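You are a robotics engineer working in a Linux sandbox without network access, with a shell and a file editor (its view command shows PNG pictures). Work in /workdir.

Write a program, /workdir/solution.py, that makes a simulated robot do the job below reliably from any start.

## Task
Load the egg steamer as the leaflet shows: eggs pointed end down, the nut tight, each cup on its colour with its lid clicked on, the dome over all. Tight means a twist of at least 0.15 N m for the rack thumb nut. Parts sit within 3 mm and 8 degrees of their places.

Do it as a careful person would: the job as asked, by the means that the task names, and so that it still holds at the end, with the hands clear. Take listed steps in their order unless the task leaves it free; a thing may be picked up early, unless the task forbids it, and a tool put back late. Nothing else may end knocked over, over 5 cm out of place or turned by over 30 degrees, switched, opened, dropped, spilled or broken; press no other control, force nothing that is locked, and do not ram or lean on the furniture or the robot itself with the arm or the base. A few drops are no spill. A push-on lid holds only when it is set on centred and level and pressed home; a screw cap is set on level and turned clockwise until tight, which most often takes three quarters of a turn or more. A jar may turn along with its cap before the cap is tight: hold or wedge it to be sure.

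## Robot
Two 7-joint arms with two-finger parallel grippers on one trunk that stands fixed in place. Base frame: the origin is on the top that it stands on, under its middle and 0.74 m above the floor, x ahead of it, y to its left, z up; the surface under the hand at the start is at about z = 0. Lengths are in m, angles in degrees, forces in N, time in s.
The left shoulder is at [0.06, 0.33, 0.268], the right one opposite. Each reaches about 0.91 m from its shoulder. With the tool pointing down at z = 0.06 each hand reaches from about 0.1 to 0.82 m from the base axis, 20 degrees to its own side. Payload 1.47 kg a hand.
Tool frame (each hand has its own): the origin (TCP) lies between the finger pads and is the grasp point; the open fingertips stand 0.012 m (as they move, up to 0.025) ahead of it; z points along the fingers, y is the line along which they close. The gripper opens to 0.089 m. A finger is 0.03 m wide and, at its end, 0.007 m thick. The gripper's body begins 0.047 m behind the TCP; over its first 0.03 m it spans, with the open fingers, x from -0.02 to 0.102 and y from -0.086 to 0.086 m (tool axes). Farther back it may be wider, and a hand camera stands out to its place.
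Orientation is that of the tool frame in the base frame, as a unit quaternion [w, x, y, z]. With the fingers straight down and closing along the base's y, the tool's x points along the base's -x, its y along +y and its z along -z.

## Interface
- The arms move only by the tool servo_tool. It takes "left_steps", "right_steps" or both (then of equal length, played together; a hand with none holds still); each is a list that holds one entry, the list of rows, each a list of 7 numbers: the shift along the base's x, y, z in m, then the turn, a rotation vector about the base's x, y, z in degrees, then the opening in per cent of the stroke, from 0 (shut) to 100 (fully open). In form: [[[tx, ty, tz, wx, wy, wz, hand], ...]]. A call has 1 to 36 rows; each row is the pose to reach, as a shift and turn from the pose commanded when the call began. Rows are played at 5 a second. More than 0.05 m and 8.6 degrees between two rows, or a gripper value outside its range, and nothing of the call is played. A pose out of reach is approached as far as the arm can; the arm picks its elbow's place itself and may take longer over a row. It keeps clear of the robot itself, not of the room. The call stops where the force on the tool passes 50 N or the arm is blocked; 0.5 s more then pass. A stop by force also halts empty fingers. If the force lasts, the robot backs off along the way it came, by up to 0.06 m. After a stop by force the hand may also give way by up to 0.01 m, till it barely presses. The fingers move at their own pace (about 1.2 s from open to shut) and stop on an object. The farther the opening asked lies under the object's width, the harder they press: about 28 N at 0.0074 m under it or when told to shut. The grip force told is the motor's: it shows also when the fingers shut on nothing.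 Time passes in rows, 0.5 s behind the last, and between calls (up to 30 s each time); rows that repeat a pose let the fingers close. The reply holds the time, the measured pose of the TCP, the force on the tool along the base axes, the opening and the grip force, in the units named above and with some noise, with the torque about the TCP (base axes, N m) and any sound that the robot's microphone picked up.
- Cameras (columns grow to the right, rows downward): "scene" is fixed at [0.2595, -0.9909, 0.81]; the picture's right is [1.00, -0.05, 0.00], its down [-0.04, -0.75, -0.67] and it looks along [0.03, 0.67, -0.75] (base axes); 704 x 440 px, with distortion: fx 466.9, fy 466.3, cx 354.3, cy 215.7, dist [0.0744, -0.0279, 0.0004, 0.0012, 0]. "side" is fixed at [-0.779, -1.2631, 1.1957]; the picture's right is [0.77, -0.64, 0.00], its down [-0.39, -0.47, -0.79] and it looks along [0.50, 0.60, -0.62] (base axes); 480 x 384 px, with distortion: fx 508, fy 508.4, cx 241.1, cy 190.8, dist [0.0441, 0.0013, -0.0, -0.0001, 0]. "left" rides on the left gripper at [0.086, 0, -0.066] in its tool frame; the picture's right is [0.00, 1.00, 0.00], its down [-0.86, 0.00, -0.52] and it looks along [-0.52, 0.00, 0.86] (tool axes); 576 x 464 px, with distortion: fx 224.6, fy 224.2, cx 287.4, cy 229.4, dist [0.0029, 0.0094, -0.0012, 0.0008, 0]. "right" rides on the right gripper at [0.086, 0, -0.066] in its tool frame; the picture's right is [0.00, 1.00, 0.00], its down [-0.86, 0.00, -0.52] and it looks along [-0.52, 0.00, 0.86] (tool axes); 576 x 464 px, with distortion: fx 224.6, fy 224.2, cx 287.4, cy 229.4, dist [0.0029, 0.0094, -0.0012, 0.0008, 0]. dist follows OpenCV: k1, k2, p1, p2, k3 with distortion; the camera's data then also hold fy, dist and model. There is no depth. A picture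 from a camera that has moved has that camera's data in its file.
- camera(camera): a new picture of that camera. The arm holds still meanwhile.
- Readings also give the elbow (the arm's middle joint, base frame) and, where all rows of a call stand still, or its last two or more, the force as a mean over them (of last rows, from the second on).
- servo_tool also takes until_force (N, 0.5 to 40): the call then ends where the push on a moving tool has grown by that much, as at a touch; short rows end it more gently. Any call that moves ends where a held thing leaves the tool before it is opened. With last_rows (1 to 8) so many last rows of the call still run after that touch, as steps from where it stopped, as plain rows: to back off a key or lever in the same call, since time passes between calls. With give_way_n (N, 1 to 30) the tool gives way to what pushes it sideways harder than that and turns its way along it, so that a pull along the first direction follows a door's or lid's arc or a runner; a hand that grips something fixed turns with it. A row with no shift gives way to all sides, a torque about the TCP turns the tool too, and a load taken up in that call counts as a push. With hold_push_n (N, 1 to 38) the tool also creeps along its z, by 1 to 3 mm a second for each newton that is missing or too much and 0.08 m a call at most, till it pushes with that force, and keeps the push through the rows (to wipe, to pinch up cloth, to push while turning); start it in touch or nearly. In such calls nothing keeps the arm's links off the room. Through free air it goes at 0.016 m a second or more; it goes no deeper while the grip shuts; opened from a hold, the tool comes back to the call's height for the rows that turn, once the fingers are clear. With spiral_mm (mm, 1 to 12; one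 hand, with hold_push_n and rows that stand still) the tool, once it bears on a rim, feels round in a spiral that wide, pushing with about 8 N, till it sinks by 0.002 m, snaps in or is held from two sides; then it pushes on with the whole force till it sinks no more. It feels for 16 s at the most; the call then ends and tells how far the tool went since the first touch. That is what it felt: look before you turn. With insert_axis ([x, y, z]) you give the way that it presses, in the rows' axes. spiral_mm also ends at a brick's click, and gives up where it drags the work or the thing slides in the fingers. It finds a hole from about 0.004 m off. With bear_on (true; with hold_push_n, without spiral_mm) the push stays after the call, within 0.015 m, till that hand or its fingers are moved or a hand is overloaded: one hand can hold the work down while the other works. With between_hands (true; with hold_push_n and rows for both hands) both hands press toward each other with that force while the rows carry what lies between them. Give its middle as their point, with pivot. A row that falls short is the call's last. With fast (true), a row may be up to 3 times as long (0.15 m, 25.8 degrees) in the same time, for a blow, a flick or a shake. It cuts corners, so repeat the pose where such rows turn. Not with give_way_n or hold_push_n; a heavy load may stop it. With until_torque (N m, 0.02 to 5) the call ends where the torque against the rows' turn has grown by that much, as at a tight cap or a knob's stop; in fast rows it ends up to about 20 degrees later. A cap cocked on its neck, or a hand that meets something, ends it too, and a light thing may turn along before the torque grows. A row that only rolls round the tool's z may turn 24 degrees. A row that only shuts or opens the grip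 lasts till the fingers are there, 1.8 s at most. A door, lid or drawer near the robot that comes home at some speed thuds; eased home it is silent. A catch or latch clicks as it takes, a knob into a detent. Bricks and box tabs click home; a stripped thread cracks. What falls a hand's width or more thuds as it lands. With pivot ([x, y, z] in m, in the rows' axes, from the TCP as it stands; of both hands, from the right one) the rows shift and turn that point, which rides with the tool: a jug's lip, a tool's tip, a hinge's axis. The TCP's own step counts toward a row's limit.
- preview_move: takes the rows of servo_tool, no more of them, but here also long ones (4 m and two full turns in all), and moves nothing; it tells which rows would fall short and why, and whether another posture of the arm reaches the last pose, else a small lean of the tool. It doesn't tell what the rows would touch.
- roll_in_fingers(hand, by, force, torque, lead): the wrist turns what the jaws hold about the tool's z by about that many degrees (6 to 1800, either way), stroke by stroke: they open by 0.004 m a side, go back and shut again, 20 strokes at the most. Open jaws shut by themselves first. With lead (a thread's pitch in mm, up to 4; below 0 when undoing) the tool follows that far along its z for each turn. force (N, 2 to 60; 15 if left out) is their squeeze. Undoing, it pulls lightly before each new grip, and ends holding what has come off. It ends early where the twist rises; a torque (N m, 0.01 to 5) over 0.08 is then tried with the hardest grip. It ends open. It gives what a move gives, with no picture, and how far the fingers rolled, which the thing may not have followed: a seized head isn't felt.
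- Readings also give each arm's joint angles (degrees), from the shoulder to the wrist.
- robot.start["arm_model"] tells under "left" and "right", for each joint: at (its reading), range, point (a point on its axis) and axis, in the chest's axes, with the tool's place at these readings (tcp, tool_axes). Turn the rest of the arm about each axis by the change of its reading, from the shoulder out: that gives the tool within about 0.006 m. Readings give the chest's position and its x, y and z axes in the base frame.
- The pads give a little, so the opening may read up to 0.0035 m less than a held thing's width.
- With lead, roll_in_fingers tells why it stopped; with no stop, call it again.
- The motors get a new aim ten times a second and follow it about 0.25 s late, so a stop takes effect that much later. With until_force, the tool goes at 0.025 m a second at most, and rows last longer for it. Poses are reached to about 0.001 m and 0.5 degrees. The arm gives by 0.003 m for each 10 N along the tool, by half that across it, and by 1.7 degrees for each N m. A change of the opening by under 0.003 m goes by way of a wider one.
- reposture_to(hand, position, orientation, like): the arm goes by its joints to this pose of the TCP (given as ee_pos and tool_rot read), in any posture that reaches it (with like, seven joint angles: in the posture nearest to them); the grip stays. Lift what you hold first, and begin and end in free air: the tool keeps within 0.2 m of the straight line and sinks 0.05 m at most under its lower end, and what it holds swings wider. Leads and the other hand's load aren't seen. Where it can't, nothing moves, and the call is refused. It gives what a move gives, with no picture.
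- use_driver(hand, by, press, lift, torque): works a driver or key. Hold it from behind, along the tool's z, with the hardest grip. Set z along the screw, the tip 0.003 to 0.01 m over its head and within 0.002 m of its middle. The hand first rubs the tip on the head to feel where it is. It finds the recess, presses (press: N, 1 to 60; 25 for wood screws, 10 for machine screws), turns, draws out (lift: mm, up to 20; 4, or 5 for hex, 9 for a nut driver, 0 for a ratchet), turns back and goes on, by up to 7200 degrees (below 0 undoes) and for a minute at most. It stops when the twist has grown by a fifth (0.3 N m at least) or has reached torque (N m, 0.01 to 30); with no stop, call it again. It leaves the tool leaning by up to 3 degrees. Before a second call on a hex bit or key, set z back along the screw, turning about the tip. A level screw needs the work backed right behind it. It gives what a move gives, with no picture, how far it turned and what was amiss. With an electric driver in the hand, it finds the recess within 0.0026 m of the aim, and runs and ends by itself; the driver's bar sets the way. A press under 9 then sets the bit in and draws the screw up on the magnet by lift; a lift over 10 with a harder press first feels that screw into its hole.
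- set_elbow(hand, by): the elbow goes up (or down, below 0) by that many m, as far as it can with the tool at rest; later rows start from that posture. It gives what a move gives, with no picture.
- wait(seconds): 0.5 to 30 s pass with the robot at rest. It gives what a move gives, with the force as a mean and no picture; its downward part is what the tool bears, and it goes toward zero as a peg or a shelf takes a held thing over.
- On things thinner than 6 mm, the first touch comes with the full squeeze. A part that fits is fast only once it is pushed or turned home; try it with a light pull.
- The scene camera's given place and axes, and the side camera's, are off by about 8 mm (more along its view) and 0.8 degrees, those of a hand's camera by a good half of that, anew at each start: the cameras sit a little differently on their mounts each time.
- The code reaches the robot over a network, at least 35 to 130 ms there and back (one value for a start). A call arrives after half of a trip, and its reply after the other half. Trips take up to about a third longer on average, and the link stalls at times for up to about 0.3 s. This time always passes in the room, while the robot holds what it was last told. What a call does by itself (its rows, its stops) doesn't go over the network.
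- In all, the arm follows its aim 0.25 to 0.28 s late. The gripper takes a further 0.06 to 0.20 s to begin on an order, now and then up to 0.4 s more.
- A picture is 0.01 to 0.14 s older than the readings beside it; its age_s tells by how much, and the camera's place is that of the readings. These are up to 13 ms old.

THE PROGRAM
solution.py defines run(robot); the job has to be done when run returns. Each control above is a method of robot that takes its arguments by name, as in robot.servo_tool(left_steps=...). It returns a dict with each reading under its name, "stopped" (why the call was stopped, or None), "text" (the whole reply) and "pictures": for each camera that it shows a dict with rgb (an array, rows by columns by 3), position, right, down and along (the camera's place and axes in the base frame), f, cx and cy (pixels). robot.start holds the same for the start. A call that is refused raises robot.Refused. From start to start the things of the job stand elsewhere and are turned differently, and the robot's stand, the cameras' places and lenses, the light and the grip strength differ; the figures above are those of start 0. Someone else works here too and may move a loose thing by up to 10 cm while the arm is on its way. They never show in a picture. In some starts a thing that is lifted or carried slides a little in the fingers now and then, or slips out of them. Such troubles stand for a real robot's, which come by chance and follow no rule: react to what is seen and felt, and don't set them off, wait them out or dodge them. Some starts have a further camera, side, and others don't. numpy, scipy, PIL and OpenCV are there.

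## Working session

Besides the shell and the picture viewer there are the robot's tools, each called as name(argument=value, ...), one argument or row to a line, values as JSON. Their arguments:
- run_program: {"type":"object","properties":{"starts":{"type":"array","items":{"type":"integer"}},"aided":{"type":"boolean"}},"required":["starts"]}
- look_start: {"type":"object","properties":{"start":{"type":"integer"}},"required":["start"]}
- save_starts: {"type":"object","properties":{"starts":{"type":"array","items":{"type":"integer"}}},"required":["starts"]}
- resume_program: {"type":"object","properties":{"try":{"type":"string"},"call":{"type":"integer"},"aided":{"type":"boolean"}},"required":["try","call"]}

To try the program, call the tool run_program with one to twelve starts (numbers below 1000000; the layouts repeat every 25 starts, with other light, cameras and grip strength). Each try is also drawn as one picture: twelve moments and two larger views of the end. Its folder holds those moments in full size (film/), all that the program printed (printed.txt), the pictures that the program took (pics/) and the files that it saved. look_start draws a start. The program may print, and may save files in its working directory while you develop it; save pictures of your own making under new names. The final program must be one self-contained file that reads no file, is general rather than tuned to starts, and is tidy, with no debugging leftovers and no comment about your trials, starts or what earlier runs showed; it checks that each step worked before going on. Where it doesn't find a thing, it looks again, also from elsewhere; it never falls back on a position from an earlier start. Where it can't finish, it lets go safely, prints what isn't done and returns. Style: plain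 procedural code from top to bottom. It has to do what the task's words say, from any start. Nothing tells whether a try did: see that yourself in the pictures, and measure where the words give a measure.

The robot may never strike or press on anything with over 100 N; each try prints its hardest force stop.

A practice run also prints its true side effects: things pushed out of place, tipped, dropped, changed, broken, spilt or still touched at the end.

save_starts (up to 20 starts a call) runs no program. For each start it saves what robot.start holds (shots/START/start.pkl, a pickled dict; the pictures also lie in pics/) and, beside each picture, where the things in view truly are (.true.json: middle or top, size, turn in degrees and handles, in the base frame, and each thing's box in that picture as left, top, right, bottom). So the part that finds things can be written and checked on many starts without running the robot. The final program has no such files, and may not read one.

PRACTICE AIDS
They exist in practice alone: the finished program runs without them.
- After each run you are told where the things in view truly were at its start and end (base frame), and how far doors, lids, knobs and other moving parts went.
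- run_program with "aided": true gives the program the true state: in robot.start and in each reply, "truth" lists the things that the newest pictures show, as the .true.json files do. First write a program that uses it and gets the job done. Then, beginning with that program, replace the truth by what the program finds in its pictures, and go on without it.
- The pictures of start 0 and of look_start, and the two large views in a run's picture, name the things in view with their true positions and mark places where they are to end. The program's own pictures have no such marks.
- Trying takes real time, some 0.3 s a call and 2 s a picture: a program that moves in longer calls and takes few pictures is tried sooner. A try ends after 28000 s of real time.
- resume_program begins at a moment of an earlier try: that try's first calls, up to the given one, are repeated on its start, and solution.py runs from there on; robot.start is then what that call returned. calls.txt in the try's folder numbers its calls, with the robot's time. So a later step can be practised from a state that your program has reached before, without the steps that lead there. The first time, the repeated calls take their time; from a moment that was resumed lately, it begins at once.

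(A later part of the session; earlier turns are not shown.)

```bash
cd /workdir; sed -n '/restock/,$p' runs/015_start0/log.txt | grep -v elbow | grep -v TOUCH | cut -c1-190 | head -150
```

```text
128 restock True []
162 look 16 look_at right call 59
162    track 1 m0.60 s0.71 [1.0, 0.3, 0.0] y0.0 terr[-0.1, -0.8, 0.0] tilt0 yaw80.0
162 panel -80.00000000000003 terr[-0.1, -0.8, 0.0] tilt0 yaw-0.0
162 PLAN egg rack right lean 5 w 0.019 take 0 leave 180 cost 0.2 [397.1, 52.2, 0.0] call 59
166 look 17 pick_up right call 61
166    sight egg rack m0.92 s0.94 d [0.4, -0.1, 0.0] terr[-0.5, 0.0, 0.0] tilt0 yaw-0.5
172 look 18 pick_up right call 64
172    sight egg rack m0.84 s0.79 d [-0.2, 0.2, 0.0] terr[-0.7, 0.3, 0.0] tilt0 yaw-0.5
174    fingers 0.0 0.0188 28.2
184 look 19 set_down right call 71
184    held egg rack m0.78 d [-0.3, 0.1, 0.7] tilt0.2 terr[-0.8, 0.7, 0.9] tilt0 yaw0.1
184    track 1 m0.59 s0.39 [0.1, 0.5, 0.0] y0.0 terr[0.0, -0.3, 0.0] tilt0 yaw-0.0
195    insert egg rack True [0.3, 0.1, 0.7] 
196    fingers 0.027 0.0273 0.1
200 look 20 check_seated right call 78
200    sight egg rack m0.91 s0.90 d [-0.0, 0.2, 0.0] terr[-1.0, -0.2, 0.0] tilt0 yaw-0.1
200    seated egg rack [-0.0, 0.2, 0.0] terr[-1.0, -0.2, 0.0] tilt0 yaw-0.1
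200 PLAN egg right lean 5 w 0.0424 take 42 leave 0 cost 0.3 [221.1, 67.7, 0.0] call 78
205 look 21 pick_up right call 80
205    sight egg m0.92 s1.00 d [0.6, 0.1, 0.0] terr[-0.3, -0.3, -0.7] tilt0
214 look 22 pick_up right call 86
214    sight egg m0.72 s0.79 d [0.0, 0.2, 0.0] terr[-0.3, -0.0, -0.7] tilt0
215    fingers 0.038400000000000004 0.0412 5.8
226 look 23 set_down right call 93
226    held egg m0.90 d [0.1, 0.1, -0.0] tilt0.3 terr[0.1, 0.0, -1.2] tilt0
226    track 2 m0.85 s0.75 [0.7, -0.3, 0.0] y0.0 terr[-0.3, -0.5, 0.0] tilt0 yaw-0.1
235    insert egg True [-0.6, 0.5, -0.1] 
236    fingers 0.0504 0.0502 0.0
240 look 24 check_seated right call 100
240    sight egg m0.91 s0.90 d [-1.3, 0.1, 0.0] terr[-0.5, 0.3, -0.7] tilt0
240    seated egg [-1.3, 0.1, 0.0] terr[-0.5, 0.3, -0.7] tilt0
240 PLAN egg right lean 5 w 0.0424 take 132 leave 6 cost 0.2 [163.6, 68.3, 0.0] call 100
250 look 25 pick_up right call 104
250    sight egg m0.92 s1.00 d [-0.2, -0.0, 0.0] terr[-0.6, -0.7, -0.7] tilt0
257 look 26 pick_up right call 108
257    sight egg m0.66 s0.79 d [-0.2, 0.2, 0.0] terr[-0.8, -0.5, -0.7] tilt0
258    fingers 0.038400000000000004 0.0412 5.7
271 look 27 set_down right call 115
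271    held egg m0.71 d [-0.9, 0.0, -0.1] tilt0.1 terr[-0.5, 0.4, -0.8] tilt1
271    track 3 m0.88 s0.57 [-0.6, 0.1, 0.0] y-0.1 terr[-1.0, -0.3, 0.0] tilt0 yaw-0.2
282    insert egg True [0.0, 0.6, -0.2] 
283    fingers 0.0504 0.0503 0.0
288 look 28 check_seated right call 123
288    sight egg m0.91 s1.00 d [-0.2, 0.2, 0.0] terr[-0.4, 0.5, -0.7] tilt0
288    seated egg [-0.2, 0.2, 0.0] terr[-0.4, 0.5, -0.7] tilt0
288 PLAN egg right lean 5 w 0.0424 take 42 leave 66 cost 0.4 [162.9, 10.5, 0.0] call 123
293 look 29 pick_up right call 125
293    sight egg m0.92 s1.00 d [0.5, 0.1, 0.0] terr[0.4, -0.4, -0.7] tilt0
299 look 30 pick_up right call 128
299    sight egg m0.86 s0.83 d [-0.7, 0.1, 0.0] terr[-0.3, -0.3, -0.7] tilt0
300    fingers 0.038400000000000004 0.0413 5.8
308 look 31 set_down right call 134
308    held egg m0.50 d [0.0, 0.9, 0.2] tilt0.4 terr[-0.6, 0.3, -0.2] tilt0
308    track 4 m0.87 s0.58 [-0.1, 0.1, 0.0] y-0.0 terr[-1.0, -0.2, 0.0] tilt0 yaw-0.2
318    insert egg True [0.3, -0.3, 0.2] 
319    fingers 0.0504 0.0503 0.0
324 look 32 check_seated right call 141
324    sight egg m0.90 s0.99 d [-0.5, -1.4, 0.0] terr[-0.8, -0.7, -0.7] tilt0
324    seated egg [-0.5, -1.4, 0.0] terr[-0.8, -0.7, -0.7] tilt0
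324 PLAN egg right lean 5 w 0.0424 take 66 leave 6 cost 0.2 [220.4, 9.6, 0.0] call 141
328 look 33 pick_up right call 143
328    sight egg m0.92 s1.00 d [0.2, 0.2, 0.0] terr[-0.4, -0.2, -0.7] tilt0
334 look 34 pick_up right call 147
334    sight egg m0.75 s0.80 d [0.4, 0.3, 0.0] terr[-0.0, 0.1, -0.7] tilt0
336    fingers 0.038400000000000004 0.0418 8.0
346 look 35 set_down right call 154
346    held egg m0.91 d [-0.5, 0.2, -0.3] tilt0.3 terr[-0.5, -0.2, -0.3] tilt0
346    track 5 m0.83 s1.00 [0.2, -0.2, 0.0] y0.1 terr[0.2, -0.5, 0.0] tilt0 yaw-0.1
355    insert egg True [-0.3, -0.4, -0.3] 
356    fingers 0.0504 0.0498 0.1
361 look 36 check_seated right call 160
361    sight egg m0.91 s1.00 d [-0.6, -0.5, 0.0] terr[-0.6, 0.3, -0.7] tilt0
361    seated egg [-0.6, -0.5, 0.0] terr[-0.6, 0.3, -0.7] tilt0
361 PLAN egg right lean 5 w 0.0424 take 42 leave 6 cost 0.3 [219.9, -48.2, 0.0] call 160
366 look 37 pick_up right call 163
366    sight egg m0.92 s1.00 d [0.1, 0.7, 0.0] terr[-0.9, 0.4, -0.7] tilt0
372 look 38 pick_up right call 166
372    sight egg m0.67 s0.79 d [0.4, -0.1, 0.0] terr[-0.5, 0.3, -0.7] tilt0
373    fingers 0.038400000000000004 0.041 6.5
383 look 39 set_down right call 173
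383    held egg m0.92 d [-0.5, 0.2, 0.7] tilt0.9 terr[-0.4, 0.3, -0.1] tilt1
383    track 6 m0.83 s1.00 [0.2, 0.1, 0.0] y-0.2 terr[0.4, -0.4, 0.0] tilt0 yaw-0.3
392    insert egg True [1.5, -0.1, 1.0] 
393    fingers 0.0504 0.0506 0.0
398 look 40 check_seated right call 179
398    sight egg m0.91 s1.00 d [1.0, -0.7, 0.0] terr[-0.4, 0.3, -0.7] tilt0
398    seated egg [1.0, -0.7, 0.0] terr[-0.4, 0.3, -0.7] tilt0
398 PLAN egg right lean 10 w 0.0424 take 66 leave 312 cost 0.4 [162.0, -47.7, 0.0] call 179
404 look 41 pick_up right call 182
404    sight egg m0.92 s1.00 d [0.2, 0.5, 0.0] terr[-0.7, -0.2, -0.7] tilt0
410 look 42 pick_up right call 186
410    sight egg m0.80 s0.87 d [-0.0, 0.1, 0.0] terr[-0.7, -0.1, -0.7] tilt0
412    fingers 0.038400000000000004 0.0419 8.2
424 look 43 set_down right call 193
424    held egg m0.68 d [-0.4, -0.0, -0.4] tilt0.6 terr[-0.7, 0.1, -0.6] tilt0
424    track 7 m0.80 s1.00 [0.3, -0.4, 0.0] y-0.0 terr[-0.3, -0.8, 0.0] tilt0 yaw-0.3
433    insert egg True [-0.5, -0.2, -0.4] 
434    fingers 0.0504 0.0501 0.1
439 look 44 check_seated right call 199
439    sight egg m0.90 s0.90 d [-0.7, -0.3, 0.0] terr[0.1, 0.0, -0.7] tilt0
439    seated egg [-0.7, -0.3, 0.0] terr[0.1, 0.0, -0.7] tilt0
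439 PLAN post left lean 30 w 0.0256 take 270 leave 270 cost 2.3 [122.4, 199.5, 0.0] call 199
454 look 45 pick_up left call 203
454    sight post m0.81 s1.00 d [-1.0, -0.4, 0.0] terr[-1.6, -1.0, 0.0] tilt0 yaw0.4
462 look 46 pick_up left call 209
462    sight post m0.71 s0.86 d [0.9, -0.5, 0.0] terr[-0.8, -1.4, 0.0] tilt0 yaw3.6
464    fingers 0.006600000000000002 0.0259 28.0
480 look 47 set_down left call 217
480    held post m0.82 d [0.1, -0.2, -1.2] tilt0.2 terr[0.6, 0.3, -0.4] tilt0 yaw0.5
480    track 8 m0.87 s1.00 [-0.6, 0.0, 0.0] y0.0 terr[-0.9, -0.8, 0.0] tilt0 yaw-0.3
490    insert post True [0.2, 0.2, -1.1] 
492    fingers 0.033600000000000005 0.0343 0.1
495 look 48 check_seated left call 224
495    sight post m0.79 s0.93 d [-0.3, -0.2, 0.0] terr[-0.2, -0.1, 0.0] tilt0 yaw-0.0
495    seated post [-0.3, -0.2, 0.0] terr[-0.2, -0.1, 0.0] tilt0 yaw-0.0
495 PLAN cup rack left lean 10 w 0.026 take 270 leave 270 cost 1.3 [359.5, 268.4, 0.0] call 224
506 look 49 pick_up left call 228
506    sight cup rack m0.72 s0.96 d [-0.1, -0.8, 0.0] terr[-0.6, -0.4, 0.0] tilt0 yaw0.5
512 look 50 pick_up left call 231
512    sight cup rack m0.85 s0.78 d [-0.5, 0.0, 0.0] terr[-1.1, -0.4, 0.0] tilt0 yaw0.5
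513    fingers 0.006999999999999999 0.026 27.5
526 look 51 set_down left call 237
526    held cup rack m0.89 d [-1.3, -0.6, 0.7] tilt0.7 terr[0.0, -0.0, 0.8] tilt1 yaw-0.0
526    track 9 m0.57 s0.38 [-0.1, 0.1, 0.0] y0.5 terr[-1.0, -0.6, 0.0] tilt0 yaw0.2
535    insert cup rack True [0.5, -0.4, 0.8] 
537    fingers 0.034 0.0339 0.1
540 look 52 check_seated left call 243
540    sight cup rack m0.87 s0.91 d [0.9, -0.5, 0.0] terr[0.6, -0.5, 0.0] tilt0 yaw-0.4
540    seated cup rack [0.9, -0.5, 0.0] terr[0.6, -0.5, 0.0] tilt0 yaw-0.4
540 PLAN nut left lean 15 w 0.0256 take 318 leave 30 cost 0.3 [202.9, 199.4, 0.0] call 243
548 look 53 pick_up left call 246
548    sight nut m0.91 s1.00 d [-0.8, -0.2, 0.0] terr[-1.0, 0.1, 0.0] tilt0
556 look 54 pick_up left call 251
556    sight nut m0.68 s0.96 d [-0.4, 0.5, 0.0] terr[-1.3, 0.6, 0.0] tilt0
557    fingers 0.006600000000000002 0.0252 28.2
566 look 55 set_down left call 256
566    held nut m0.55 d [-0.5, -0.4, 0.6] tilt0.7 terr[-1.8, -1.4, 0.7] tilt0
566    track 10 m0.78 s0.95 [-1.0, 0.0, 0.0] y-0.1 terr[-2.0, -0.6, 0.0] tilt0 yaw0.1
572    insert nut True [-0.2, -0.9, 0.4] 
574    fingers 0.033600000000000005 0.0336 0.0
577 look 56 check_seated left call 261
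577    sight nut m0.71 s1.00 d [0.4, -0.1, 0.0] terr[-0.9, -1.1, -0.0] tilt0
577    seated nut [0.4, -0.1, 0.0] terr[-0.9, -1.1, -0.0] tilt0
585 look 57 upright_over left call 265
585    track 11 m0.72 s1.00 [0.4, 1.1, 0.0] y-0.4 terr[-1.7, 0.5, 0.0] tilt0 yaw-0.3
654    roll_in_fingers left [0.3206, -0.2085, 0.1623] [0.3, -0.1, -0.4]  ['fingers rolled: 1080.0', 'strokes: 7']
716    roll_in_fingers left [0.3214, -0.2085, 0.161] [0.4, 0.0, 0.2]  ['fingers rolled: 900.0', 'strokes: 6']
760    roll_in_fingers left [0.3211, -0.2078, 0.1626] [0.9, 0.3, -0.4]  ['fingers rolled: 208.0', 'strokes: 5', 'stopped: the twist at the wrist rose to the torque asked for']
764 look 58 tighten_nut left call 272
```

```bash
cd /workdir; sed -n '/restock/,$p' runs/015_start3/log.txt | cut -c1-250 | head -42; echo; sed -n '/PLAN egg [lr]/,$p' runs/015_start6/log.txt | grep -v elbow| cut -c1-250 | tail -75
```

```text
127 restock True []
161    elbow right ([-0.07, -0.5623, 0.3978], [64.0, -74.0, 16.0, 172.8, 7.1, 75.4, -122.6]) [-0.0495, -0.5738, 0.4042] [68.8, -72.8, 11.6, 172.8, 2.3, 75.0, -118.1]
161 look 16 look_at right call 59
161    track 1 m0.56 s0.72 [0.2, 0.1, 0.0] y0.0 terr[-0.5, 0.4, 0.0] tilt0 yaw-90.0
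161 panel -90.00000000000001 terr[-0.5, 0.4, 0.0] tilt0 yaw-0.0
161 PLAN egg rack right lean 10 w 0.026 take 270 leave 90 cost 0.8 [344.5, -25.8, 0.0] call 59
170 look 17 pick_up right call 62
170    sight egg rack m0.99 s0.95 d [0.5, -0.2, 0.0] terr[0.0, -0.0, 0.0] tilt0 yaw0.0
178 look 18 pick_up right call 68
178    sight egg rack m0.98 s0.78 d [-0.3, -0.2, 0.0] terr[-0.3, -0.2, 0.0] tilt0 yaw0.0
180    fingers 0.006999999999999999 0.0258 24.2
188 look 19 set_down right call 74
188    held egg rack m0.91 d [-0.4, 0.1, -0.4] tilt0.6 terr[-0.3, 0.4, 1.3] tilt1 yaw-0.3
188    track 1 m0.57 s0.42 [0.7, -0.2, 0.0] y0.0 terr[0.2, 0.1, 0.0] tilt0 yaw-0.0
194    servo_tool right [0.2292, -0.2464, 0.1075] [0.1, 0.4, -0.3] TOUCH []
195    servo_tool right [0.2296, -0.2461, 0.1071] [0.0, 0.1, 0.7] TOUCH []
199    servo_tool right [0.2294, -0.2462, 0.073] [0.1, 0.5, -0.7]  ['the right tool went since the first touch: [-0.0006, -0.0002, -0.0342]', 'stopped in row 3 (right hand): it sank and bears again, or is held from two sides; the commanded pose is no
199    insert egg rack True [-1.0, 0.8, -0.2] 
200    fingers 0.034 0.0332 0.1
204 look 20 check_seated right call 83
204    sight egg rack m0.98 s0.94 d [-0.6, 0.6, 0.0] terr[0.5, -0.3, 0.0] tilt0 yaw0.0
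204    seated egg rack [-0.6, 0.6, 0.0] terr[0.5, -0.3, 0.0] tilt0 yaw0.0
204 PLAN egg right lean 5 w 0.0424 take 42 leave 12 cost 0.2 [190.7, 59.4, 0.0] call 83
210 look 21 pick_up right call 85
210    sight egg m0.92 s1.00 d [0.5, 0.1, 0.0] terr[0.2, 0.5, -0.7] tilt0
210    sight post m0.28 s1.00 d [1.2, 3.5, 0.0] terr[2.3, 3.2, 0.0] tilt0 yaw-18.4
218 look 22 pick_up right call 91
218    sight egg m0.65 s0.83 d [-0.4, -0.5, 0.0] terr[-0.2, -0.0, -0.7] tilt0
220    fingers 0.038400000000000004 0.041 7.2
225    servo_tool right [0.1919, 0.0602, 0.1651] [0.3, 0.1, -0.1]  ['heard: crash', 'stopped in row 5 (right hand): the held thing left the tool; the commanded pose is now the measured one']
225 !! play Trouble it slipped out of the fingers
229 look 23 look_at right call 97
238 look 24 look_at right call 101
238 restock False ['egg']
248 look 25 look_at right call 104
248 restock False ['egg']
254 look 26 survey right call 106
257 look 27 survey right call 108
262    elbow right ([-0.1017, -0.3435, 0.5203], [-5.3, -40.9, -34.6, 134.8, -13.2, 75.3, -56.5]) [-0.0289, -0.2638, 0.5431] [-40.1, -32.3, -9.0, 135.2, 5.3, 73.8, -74.2]
262 look 28 survey right call 111
265 look 29 survey right call 113
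276    elbow left ([-0.1268, 0.3302, 0.4993], [10.3, -45.9, 40.7, 134.2, 20.5, 78.0, 49.5]) [0.0095, 0.4271, 0.5428] [63.9, -31.7, 2.2, 135.0, -8.8, 74.4, 78.1]

221    track 2 m0.91 s0.88 [0.3, -0.1, 0.0] y0.1 terr[1.1, 0.5, 0.0] tilt0 yaw0.5
230    servo_tool right [0.3239, -0.3202, 0.0897] [0.0, 0.2, -0.1] TOUCH []
230    insert egg True [-0.2, 0.3, 0.1] 
231    fingers 0.0504 0.0504 0.0
235 look 24 check_seated right call 98
235    sight egg m0.87 s0.84 d [-0.8, -0.1, 0.0] terr[-0.1, 0.3, -0.7] tilt0
235    seated egg [-0.8, -0.1, 0.0] terr[-0.1, 0.3, -0.7] tilt0
235 PLAN egg right lean 5 w 0.0424 take 42 leave 0 cost 0.4 [156.5, -83.6, 0.0] call 98
243 look 25 pick_up right call 103
243    sight egg m0.91 s1.00 d [-0.0, -0.2, 0.0] terr[0.5, 0.3, -0.7] tilt0
249 look 26 pick_up right call 106
249    sight egg m0.79 s0.83 d [-0.5, -0.3, 0.0] terr[-0.0, -0.1, -0.7] tilt0
251    fingers 0.038400000000000004 0.0411 5.3
260 look 27 set_down right call 112
260    held egg m0.71 d [-0.4, -0.0, -0.9] tilt0.3 terr[-1.0, 0.6, -1.3] tilt1
260    track 3 m0.92 s0.59 [-0.1, -0.2, 0.0] y-0.0 terr[1.0, 0.3, 0.0] tilt0 yaw0.4
267    servo_tool right [0.3717, -0.2953, 0.0906] [0.0, 0.9, -1.6] TOUCH []
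267    insert egg True [0.5, 0.2, 0.5] 
268    fingers 0.0504 0.0504 0.1
273 look 28 check_seated right call 117
273    sight egg m0.92 s0.96 d [0.6, -0.5, 0.0] terr[-0.2, -0.0, -0.7] tilt0
273    seated egg [0.6, -0.5, 0.0] terr[-0.2, -0.0, -0.7] tilt0
273 PLAN egg right lean 5 w 0.0424 take 96 leave 54 cost 0.3 [99.1, -81.2, 0.0] call 117
280 look 29 pick_up right call 119
280    sight egg m0.91 s1.00 d [-0.7, 0.0, 0.0] terr[0.4, -0.1, -0.7] tilt0
288 look 30 pick_up right call 125
288    sight egg m0.78 s0.65 d [0.3, -0.8, 0.0] terr[0.7, -0.9, -0.7] tilt0
290    fingers 0.038400000000000004 0.042 7.4
298 look 31 set_down right call 130
298    held egg m0.60 d [-0.3, -0.1, -0.9] tilt1.0 terr[-1.1, -0.8, -1.2] tilt0
298    track 4 m0.89 s0.58 [-0.2, -0.4, 0.0] y0.2 terr[0.8, -0.0, 0.0] tilt0 yaw-0.4
307    servo_tool right [0.3729, -0.2393, 0.0915] [-0.6, -0.2, -1.1] TOUCH []
307    insert egg True [0.6, 1.0, 1.1] 
308    fingers 0.0504 0.0497 0.0
313 look 32 check_seated right call 137
313    sight egg m0.92 s0.97 d [0.1, 0.9, 0.0] terr[0.6, 0.3, -0.7] tilt0
313    seated egg [0.1, 0.9, 0.0] terr[0.6, 0.3, -0.7] tilt0
313 PLAN egg right lean 10 w 0.0424 take 24 leave 0 cost 0.4 [101.2, -23.3, 0.0] call 137
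318 look 33 pick_up right call 139
318    sight egg m0.92 s1.00 d [-0.3, 0.0, 0.0] terr[0.9, -0.2, -0.7] tilt0
326 look 34 pick_up right call 145
326    sight egg m0.77 s0.79 d [-0.0, -0.0, 0.0] terr[0.8, -0.3, -0.7] tilt0
328    fingers 0.038400000000000004 0.0421 7.4
333    servo_tool right [0.1028, -0.0239, 0.1952] [-0.2, 0.3, -0.4]  ['stopped in row 6 (right hand): the held thing left the tool; the commanded pose is now the measured one']
333 !! play Trouble it slipped out of the fingers
338 look 35 look_at right call 151
345 look 36 look_at right call 154
345 restock True []
345 PLAN egg right lean 5 w 0.0424 take 24 leave 0 cost 0.5 [95.2, -18.5, 0.0] call 154
349 look 37 pick_up right call 156
349    sight egg m0.43 s1.00 d [0.1, 1.1, 0.0] terr[-1.8, 3.6, 10.3] tilt31
355 look 38 pick_up right call 159
355    sight egg m0.50 s0.82 d [-0.2, -0.2, 0.0] terr[-2.0, 3.4, 10.3] tilt31
356    fingers 0.038400000000000004 0.0452 19.2
365 look 39 set_down right call 164
365    held egg m0.36 d [-7.2, 0.0, -5.8] tilt0.2 terr[-6.5, 1.2, 4.3] tilt30
365    track 5 m0.85 s1.00 [0.0, 0.2, 0.0] y0.1 terr[0.8, 0.2, 0.0] tilt0 yaw-0.3
372    servo_tool right [0.3328, -0.2147, 0.1024] [0.2, 0.2, -0.6] TOUCH []
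374    servo_tool right [0.3335, -0.2153, 0.1026] [-0.3, -0.5, 0.4] TOUCH []
374    insert egg False [0.4, -0.5, 7.2] 
380 look 40 set_down right call 171
380    held egg m0.39 d [0.8, 0.1, 0.5] tilt0.3 terr[-6.1, 1.4, 5.3] tilt30
380    track 5 m0.81 s1.00 [0.1, -0.1, 0.0] y-0.4 terr[0.9, 0.1, 0.0] tilt0 yaw0.4
387    servo_tool right [0.3323, -0.2143, 0.1017] [0.0, 0.5, 0.2] TOUCH []
388    servo_tool right [0.3323, -0.2143, 0.1016] [-1.2, 0.1, -0.5] TOUCH []
388    insert egg False [-0.3, 0.7, 6.7] 
394 look 41 set_down right call 178
394    held egg m0.44 d [-0.5, 0.1, 0.0] tilt0.3 terr[-6.3, 1.5, 4.8] tilt30
394    track 5 m0.82 s1.00 [0.1, -0.2, 0.0] y-0.2 terr[1.0, -0.2, 0.0] tilt0 yaw0.2
402    servo_tool right [0.3326, -0.215, 0.1019] [-1.0, 0.1, 1.4] TOUCH []
403    servo_tool right [0.3327, -0.2149, 0.1018] [-0.9, 0.3, 1.3] TOUCH []
403    insert egg False [-0.5, 0.5, 6.9] 
407 !! set_down Trouble it does not go into its seat
407 !! travel Trouble there is no clear way
416 end
```

```bash
cd /workdir; grep -v elbow runs/015_start10/log.txt | sed -n '/restock/,$p' | grep -E 'PLAN|insert|fingers 0.0[0-2]|!!|sank|heard|held' | cut -c1-200 | head -40;  grep -v elbow runs/015_start10/log.txt | sed -n '/PLAN cup rack/,$p' | head -24 | cut -c1-200; grep elbow runs/015_start*/log.txt | cut -c10-220 | head -30; sed -n '85,98p' runs/015_start3/calls.txt | cut -c1-200
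```

```text
358 PLAN egg rack right lean 5 w 0.019 take 0 leave 180 cost 0.1 [384.0, 84.4, 0.0] call 125
377    held egg rack m0.90 d [-0.2, 0.5, 0.7] tilt0.4 terr[-0.3, 0.5, 1.4] tilt0 yaw0.3
388    insert egg rack True [0.2, 0.3, 0.8] 
389    fingers 0.027 0.0264 0.2
393 PLAN egg right lean 10 w 0.0424 take 48 leave 0 cost 0.4 [196.6, -61.7, 0.0] call 143
414    held egg m0.92 d [0.1, 0.3, 0.5] tilt0.0 terr[-0.1, -0.3, -0.5] tilt0
421    insert egg True [-0.4, -0.2, 0.6] 
425 PLAN egg right lean 5 w 0.0424 take 72 leave 6 cost 0.3 [138.5, -62.0, 0.0] call 160
451    held egg m0.71 d [-0.2, -0.0, -0.6] tilt0.9 terr[-0.5, -0.3, -1.2] tilt0
459    insert egg True [1.5, 0.6, 1.1] 
465 PLAN egg right lean 5 w 0.0424 take 138 leave 66 cost 0.4 [194.7, 54.4, 0.0] call 180
491    held egg m0.59 d [0.0, -0.3, -0.3] tilt0.9 terr[0.2, -0.7, -1.2] tilt1
501    insert egg True [0.4, -0.0, -0.3] 
507 PLAN egg right lean 5 w 0.0424 take 132 leave 6 cost 0.2 [137.3, 53.9, 0.0] call 202
532    held egg m0.92 d [0.5, 0.1, 0.8] tilt0.3 terr[0.6, -0.5, -0.5] tilt0
542    insert egg True [0.1, 0.3, 0.5] 
548 PLAN egg right lean 5 w 0.0424 take 42 leave 6 cost 0.3 [195.5, -3.6, 0.0] call 222
565    held egg m0.46 d [-1.1, -0.3, -1.7] tilt0.5 terr[-1.4, -0.6, -1.7] tilt0
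576    insert egg True [-0.3, 0.3, -1.5] 
582 PLAN egg right lean 5 w 0.0424 take 78 leave 312 cost 0.3 [138.0, -4.0, 0.0] call 241
606    held egg m0.73 d [-0.3, 0.1, -0.2] tilt1.0 terr[-0.0, -0.1, -1.0] tilt0
616    insert egg True [0.3, -0.5, -0.3] 
621 PLAN post right lean 0 w 0.019 take 0 leave 180 cost 0.4 [272.1, 260.0, 0.0] call 261
647    held post m0.66 d [0.1, 0.6, 1.9] tilt0.3 terr[0.5, 0.2, 1.5] tilt0 yaw-0.4
675    insert post True [-1.5, -0.6, 2.0] 
677    fingers 0.027 0.0271 0.1
700 PLAN cup rack left lean 5 w 0.019 take 180 leave 0 cost 1.1 [407.3, 325.2, 0.0] call 290
720    fingers 0.027 0.0272 0.1
720 !! pick_up Trouble the fingers did not close on it
722 PLAN cup rack left lean 10 w 0.019 take 180 leave 0 cost 1.3 [406.6, 324.2, 0.0] call 302
734    fingers 0.027 0.0268 0.0
734 !! pick_up Trouble the fingers did not close on it
736 PLAN cup rack left lean -10 w 0.026 take 90 leave 90 cost 1.4 [406.3, 323.2, 0.0] call 312
750    fingers 0.006999999999999999 0.0191 21.5
751 !! pick_up Trouble the fingers did not close on it
753 PLAN cup rack left lean -5 w 0.026 take 90 leave 90 cost 1.5 [407.1, 323.8, 0.0] call 321
764    fingers 0.006999999999999999 0.0187 22.3
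765 !! pick_up Trouble the fingers did not close on it
767 PLAN cup rack left lean 0 w 0.019 take 180 leave 0 cost 1.5 [407.8, 323.6, 0.0] call 332
784    fingers 0.027 0.0268 0.0
700 PLAN cup rack left lean 5 w 0.019 take 180 leave 0 cost 1.1 [407.3, 325.2, 0.0] call 290
710 look 74 pick_up left call 294
710    sight cup rack m0.54 s0.91 d [-0.8, -0.9, 0.0] terr[0.6, -0.7, 0.0] tilt0 yaw-89.8
717 look 75 pick_up left call 299
717    sight cup rack m0.58 s0.79 d [0.0, -0.1, 0.0] terr[0.6, -0.8, 0.0] tilt0 yaw-89.8
719    fingers 0.0 0.0262 22.3
720    fingers 0.027 0.0272 0.1
720 !! pick_up Trouble the fingers did not close on it
722 PLAN cup rack left lean 10 w 0.019 take 180 leave 0 cost 1.3 [406.6, 324.2, 0.0] call 302
724 look 76 pick_up left call 304
724    sight cup rack m0.58 s0.96 d [-0.1, -0.2, 0.0] terr[0.5, 0.0, 0.0] tilt0 yaw-89.7
731 look 77 pick_up left call 309
731    sight cup rack m0.56 s0.79 d [-0.2, -0.8, 0.0] terr[0.3, -0.8, 0.0] tilt0 yaw-89.8
733    fingers 0.0 0.026 22.4
734    fingers 0.027 0.0268 0.0
734 !! pick_up Trouble the fingers did not close on it
736 PLAN cup rack left lean -10 w 0.026 take 90 leave 90 cost 1.4 [406.3, 323.2, 0.0] call 312
741 look 78 pick_up left call 314
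741    sight cup rack m0.64 s0.90 d [0.8, 0.8, 0.0] terr[1.1, -0.0, 0.0] tilt0 yaw-89.7
748 look 79 pick_up left call 318
748    sight cup rack m0.60 s0.75 d [-0.1, -0.1, 0.0] terr[1.1, -0.2, 0.0] tilt0 yaw-89.7
750    fingers 0.006999999999999999 0.0191 21.5
751    fingers 0.034 0.0343 0.0
751 !! pick_up Trouble the fingers did not close on it
start0/log.txt:29    elbow right ([-0.0716, -0.2289, 0.5149], [-45.2, -42.9, -25.9, 140.0, -20.6, 71.1, 18.7]) [0.0057, -0.2029, 0.5314] [-69.2, -38.1, -8.5, 140.8, -6.2, 67.5, 5.3]
start0/log.txt:102    elbow right ([0.0213, -0.127, 0.4882], [-63.8, -41.6, 94.0, 111.2, 44.4, 71.3, 92.0]) [0.115, -0.249, 0.5521] [-111.3, -9.3, 155.7, 114.1, 4.6, 57.1, 119.9]
start0/log.txt:162    elbow right ([0.0555, -0.583, 0.4255], [-95.7, 67.2, 156.1, 167.5, -31.9, 82.6, -64.4]) [-0.0005, -0.5611, 0.4446] [-107.7, 63.6, 165.8, 168.5, -23.3, 77.4, -73.3]
start0/log.txt:183    elbow right ([0.0461, -0.49, 0.5178], [-108.6, 39.7, 138.0, 156.5, -34.4, 62.3, -45.0]) [-0.0131, -0.4054, 0.5461] [-139.9, 30.5, 168.2, 158.0, -13.4, 54.5, -62.4]
start0/log.txt:225    elbow right ([0.0026, -0.5001, 0.5047], [-119.5, 44.4, 138.8, 150.4, -26.7, 72.8, 38.9]) [-0.0451, -0.3794, 0.5386] [-158.1, 33.2, 172.4, 151.7, -3.6, 66.1, 17.1]
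start0/log.txt:270    elbow right ([0.0443, -0.4516, 0.5396], [-114.4, 31.0, 136.4, 142.7, -20.8, 66.9, 30.4]) [0.0235, -0.4061, 0.5546] [-133.8, 24.8, 153.5, 143.3, -10.5, 64.0, 21.2]
start0/log.txt:308    elbow right ([0.0924, -0.457, 0.5353], [-93.9, 30.5, 127.0, 142.8, -29.2, 64.7, -13.3]) [0.0645, -0.4124, 0.55] [-110.0, 23.2, 141.1, 143.6, -19.5, 60.7, -21.4]
start0/log.txt:345    elbow right ([0.0479, -0.4512, 0.5381], [-110.0, 32.5, 146.5, 146.9, -15.4, 66.2, 42.2]) [0.0343, -0.4394, 0.5434] [-116.0, 30.6, 151.9, 147.0, -12.0, 65.4, 39.0]
start0/log.txt:382    elbow right ([0.0149, -0.506, 0.5039], [-112.8, 46.4, 148.4, 154.7, -20.0, 72.4, 45.9]) [-0.0262, -0.4623, 0.5231] [-128.7, 41.5, 162.1, 155.3, -9.6, 69.4, 35.8]
start0/log.txt:423    elbow right ([-0.0551, -0.4953, 0.4886], [-132.5, 51.0, 149.8, 157.8, -14.5, 72.3, 80.6]) [-0.0918, -0.4021, 0.5133] [-157.3, 44.6, 171.5, 158.2, 2.7, 70.3, 63.6]
start0/log.txt:448    elbow right ([-0.0575, -0.445, 0.5162], [-154.7, 33.8, 99.6, 103.1, -33.4, 84.2, 25.7]) [0.0232, -0.3977, 0.5562] [-162.1, 11.9, 93.6, 104.9, -12.3, 76.0, 9.8]
start0/log.txt:479    elbow left ([0.1886, 0.1857, 0.4917], [36.6, 33.4, 50.0, 91.7, -56.6, 76.8, -68.6]) [0.1531, 0.1798, 0.5062] [49.3, 27.6, 31.8, 92.7, -47.1, 70.3, -72.8]
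start10/log.txt:36    elbow left ([-0.0809, 0.3934, 0.5223], [32.1, -40.5, 21.0, 139.7, 16.2, 69.9, -14.8]) [-0.0552, 0.4196, 0.5294] [42.8, -38.7, 13.0, 140.3, 9.9, 68.2, -9.1]
start10/log.txt:101    elbow right ([0.0434, -0.1683, 0.5159], [-66.3, -28.6, 107.0, 110.0, 30.5, 64.5, 101.3]) [0.1001, -0.2267, 0.543] [-95.5, -13.0, 143.2, 111.3, 9.0, 58.5, 116.3]
start10/log.txt:164    elbow right ([-0.0582, -0.4612, 0.5083], [-143.4, 43.9, 141.2, 134.6, -17.9, 76.8, -51.5]) [-0.0604, -0.3782, 0.5379] [-167.2, 35.0, 157.5, 135.2, -3.6, 73.7, -65.6]
start10/log.txt:168    elbow right ([-0.0052, -0.4498, 0.5298], [-129.1, 36.1, 155.1, 135.3, -5.8, 73.8, -63.6]) [-0.021, -0.4216, 0.538] [-139.6, 33.7, 163.0, 135.4, -0.3, 73.4, -69.0]
start10/log.txt:173    elbow right ([-0.1413, -0.4541, 0.4504], [-157.9, 58.7, 131.8, 132.9, -33.5, 85.5, -36.1]) [-0.1183, -0.377, 0.5043] [-175.2, 45.5, 139.1, 134.2, -20.1, 77.6, -49.6]
start10/log.txt:177    elbow right ([-0.2147, -0.4201, 0.3365], [-170.0, 83.1, 132.8, 130.2, -51.1, 106.0, -17.4]) [-0.2121, -0.3939, 0.3642] [-174.9, 77.8, 131.3, 130.7, -47.8, 101.1, -21.3]
start10/log.txt:182    elbow right ([-0.1076, -0.5048, 0.4431], [-145.4, 56.6, 109.0, 100.0, -53.3, 99.9, 38.9]) [0.0499, -0.3918, 0.5587] [-157.5, 5.5, 85.6, 104.2, -5.9, 75.6, 4.7]
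start10/log.txt:188    elbow left ([-0.0864, 0.3723, 0.524], [24.9, -38.8, 31.6, 135.4, 10.8, 74.4, 58.9]) [-0.0339, 0.4057, 0.5385] [45.4, -33.3, 16.5, 135.6, -0.3, 73.2, 69.8]
start10/log.txt:232    elbow right ([0.0868, -0.0644, 0.4], [-88.0, -70.2, 49.1, 131.6, 42.5, 94.6, 26.7]) [-0.0458, -0.2875, 0.5428] [-17.0, -32.7, 10.7, 135.5, -3.9, 73.5, 73.1]
start10/log.txt:261    elbow left ([-0.0019, 0.4532, 0.5308], [53.0, -36.2, -26.5, 135.1, -6.4, 73.3, -63.3]) [-0.0135, 0.4339, 0.5361] [46.4, -34.4, -21.6, 135.1, -2.8, 73.0, -66.8]
start10/log.txt:265    elbow left ([-0.0616, 0.4174, 0.5256], [25.7, -39.0, -31.9, 135.1, -11.2, 74.8, -58.4]) [-0.061, 0.3693, 0.538] [9.8, -34.3, -20.3, 135.4, -2.4, 73.6, -67.0]
start10/log.txt:308    elbow right ([-0.0742, -0.228, 0.5122], [-44.5, -43.5, -25.9, 139.9, -21.0, 71.9, 19.9]) [-0.0132, -0.2035, 0.5273] [-64.3, -39.2, -11.7, 140.6, -9.1, 68.5, 8.7]
start10/log.txt:358    elbow right ([-0.1175, -0.3914, 0.503], [26.0, -47.4, 26.0, 161.4, 10.5, 61.4, -105.3]) [-0.0666, -0.4369, 0.5162] [43.0, -43.5, 9.6, 161.6, -3.5, 60.6, -93.1]
start3/log.txt:102    elbow right ([-0.0407, -0.2005, 0.5143], [-34.1, -35.6, 70.2, 133.7, 37.3, 65.1, 92.9]) [0.024, -0.2948, 0.561] [-0.8, -14.4, 43.0, 135.7, 11.9, 55.3, 113.0]
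start3/log.txt:161    elbow right ([-0.07, -0.5623, 0.3978], [64.0, -74.0, 16.0, 172.8, 7.1, 75.4, -122.6]) [-0.0495, -0.5738, 0.4042] [68.8, -72.8, 11.6, 172.8, 2.3, 75.0, -118.1]
start3/log.txt:262    elbow right ([-0.1017, -0.3435, 0.5203], [-5.3, -40.9, -34.6, 134.8, -13.2, 75.3, -56.5]) [-0.0289, -0.2638, 0.5431] [-40.1, -32.3, -9.0, 135.2, 5.3, 73.8, -74.2]
start3/log.txt:276    elbow left ([-0.1268, 0.3302, 0.4993], [10.3, -45.9, 40.7, 134.2, 20.5, 78.0, 49.5]) [0.0095, 0.4271, 0.5428] [63.9, -31.7, 2.2, 135.0, -8.8, 74.4, 78.1]
start3/log.txt:287    elbow left ([-0.0423, 0.4158, 0.5375], [29.4, -35.4, -24.9, 133.9, -24.7, 79.9, 93.5]) [-0.0474, 0.3822, 0.5419] [18.9, -33.2, -17.3, 134.3, -20.0, 77.7, 88.8]
85 210.0 s camera
86 213.8 s servo_tool
87 215.5 s servo_tool
88 216.3 s servo_tool
89 217.2 s servo_tool
90 218.0 s servo_tool
91 218.1 s camera
92 219.7 s servo_tool
93 221.7 s servo_tool
94 224.8 s servo_tool
95 226.8 s servo_tool
96 229.2 s servo_tool
97 229.2 s camera
98 231.1 s servo_tool
```

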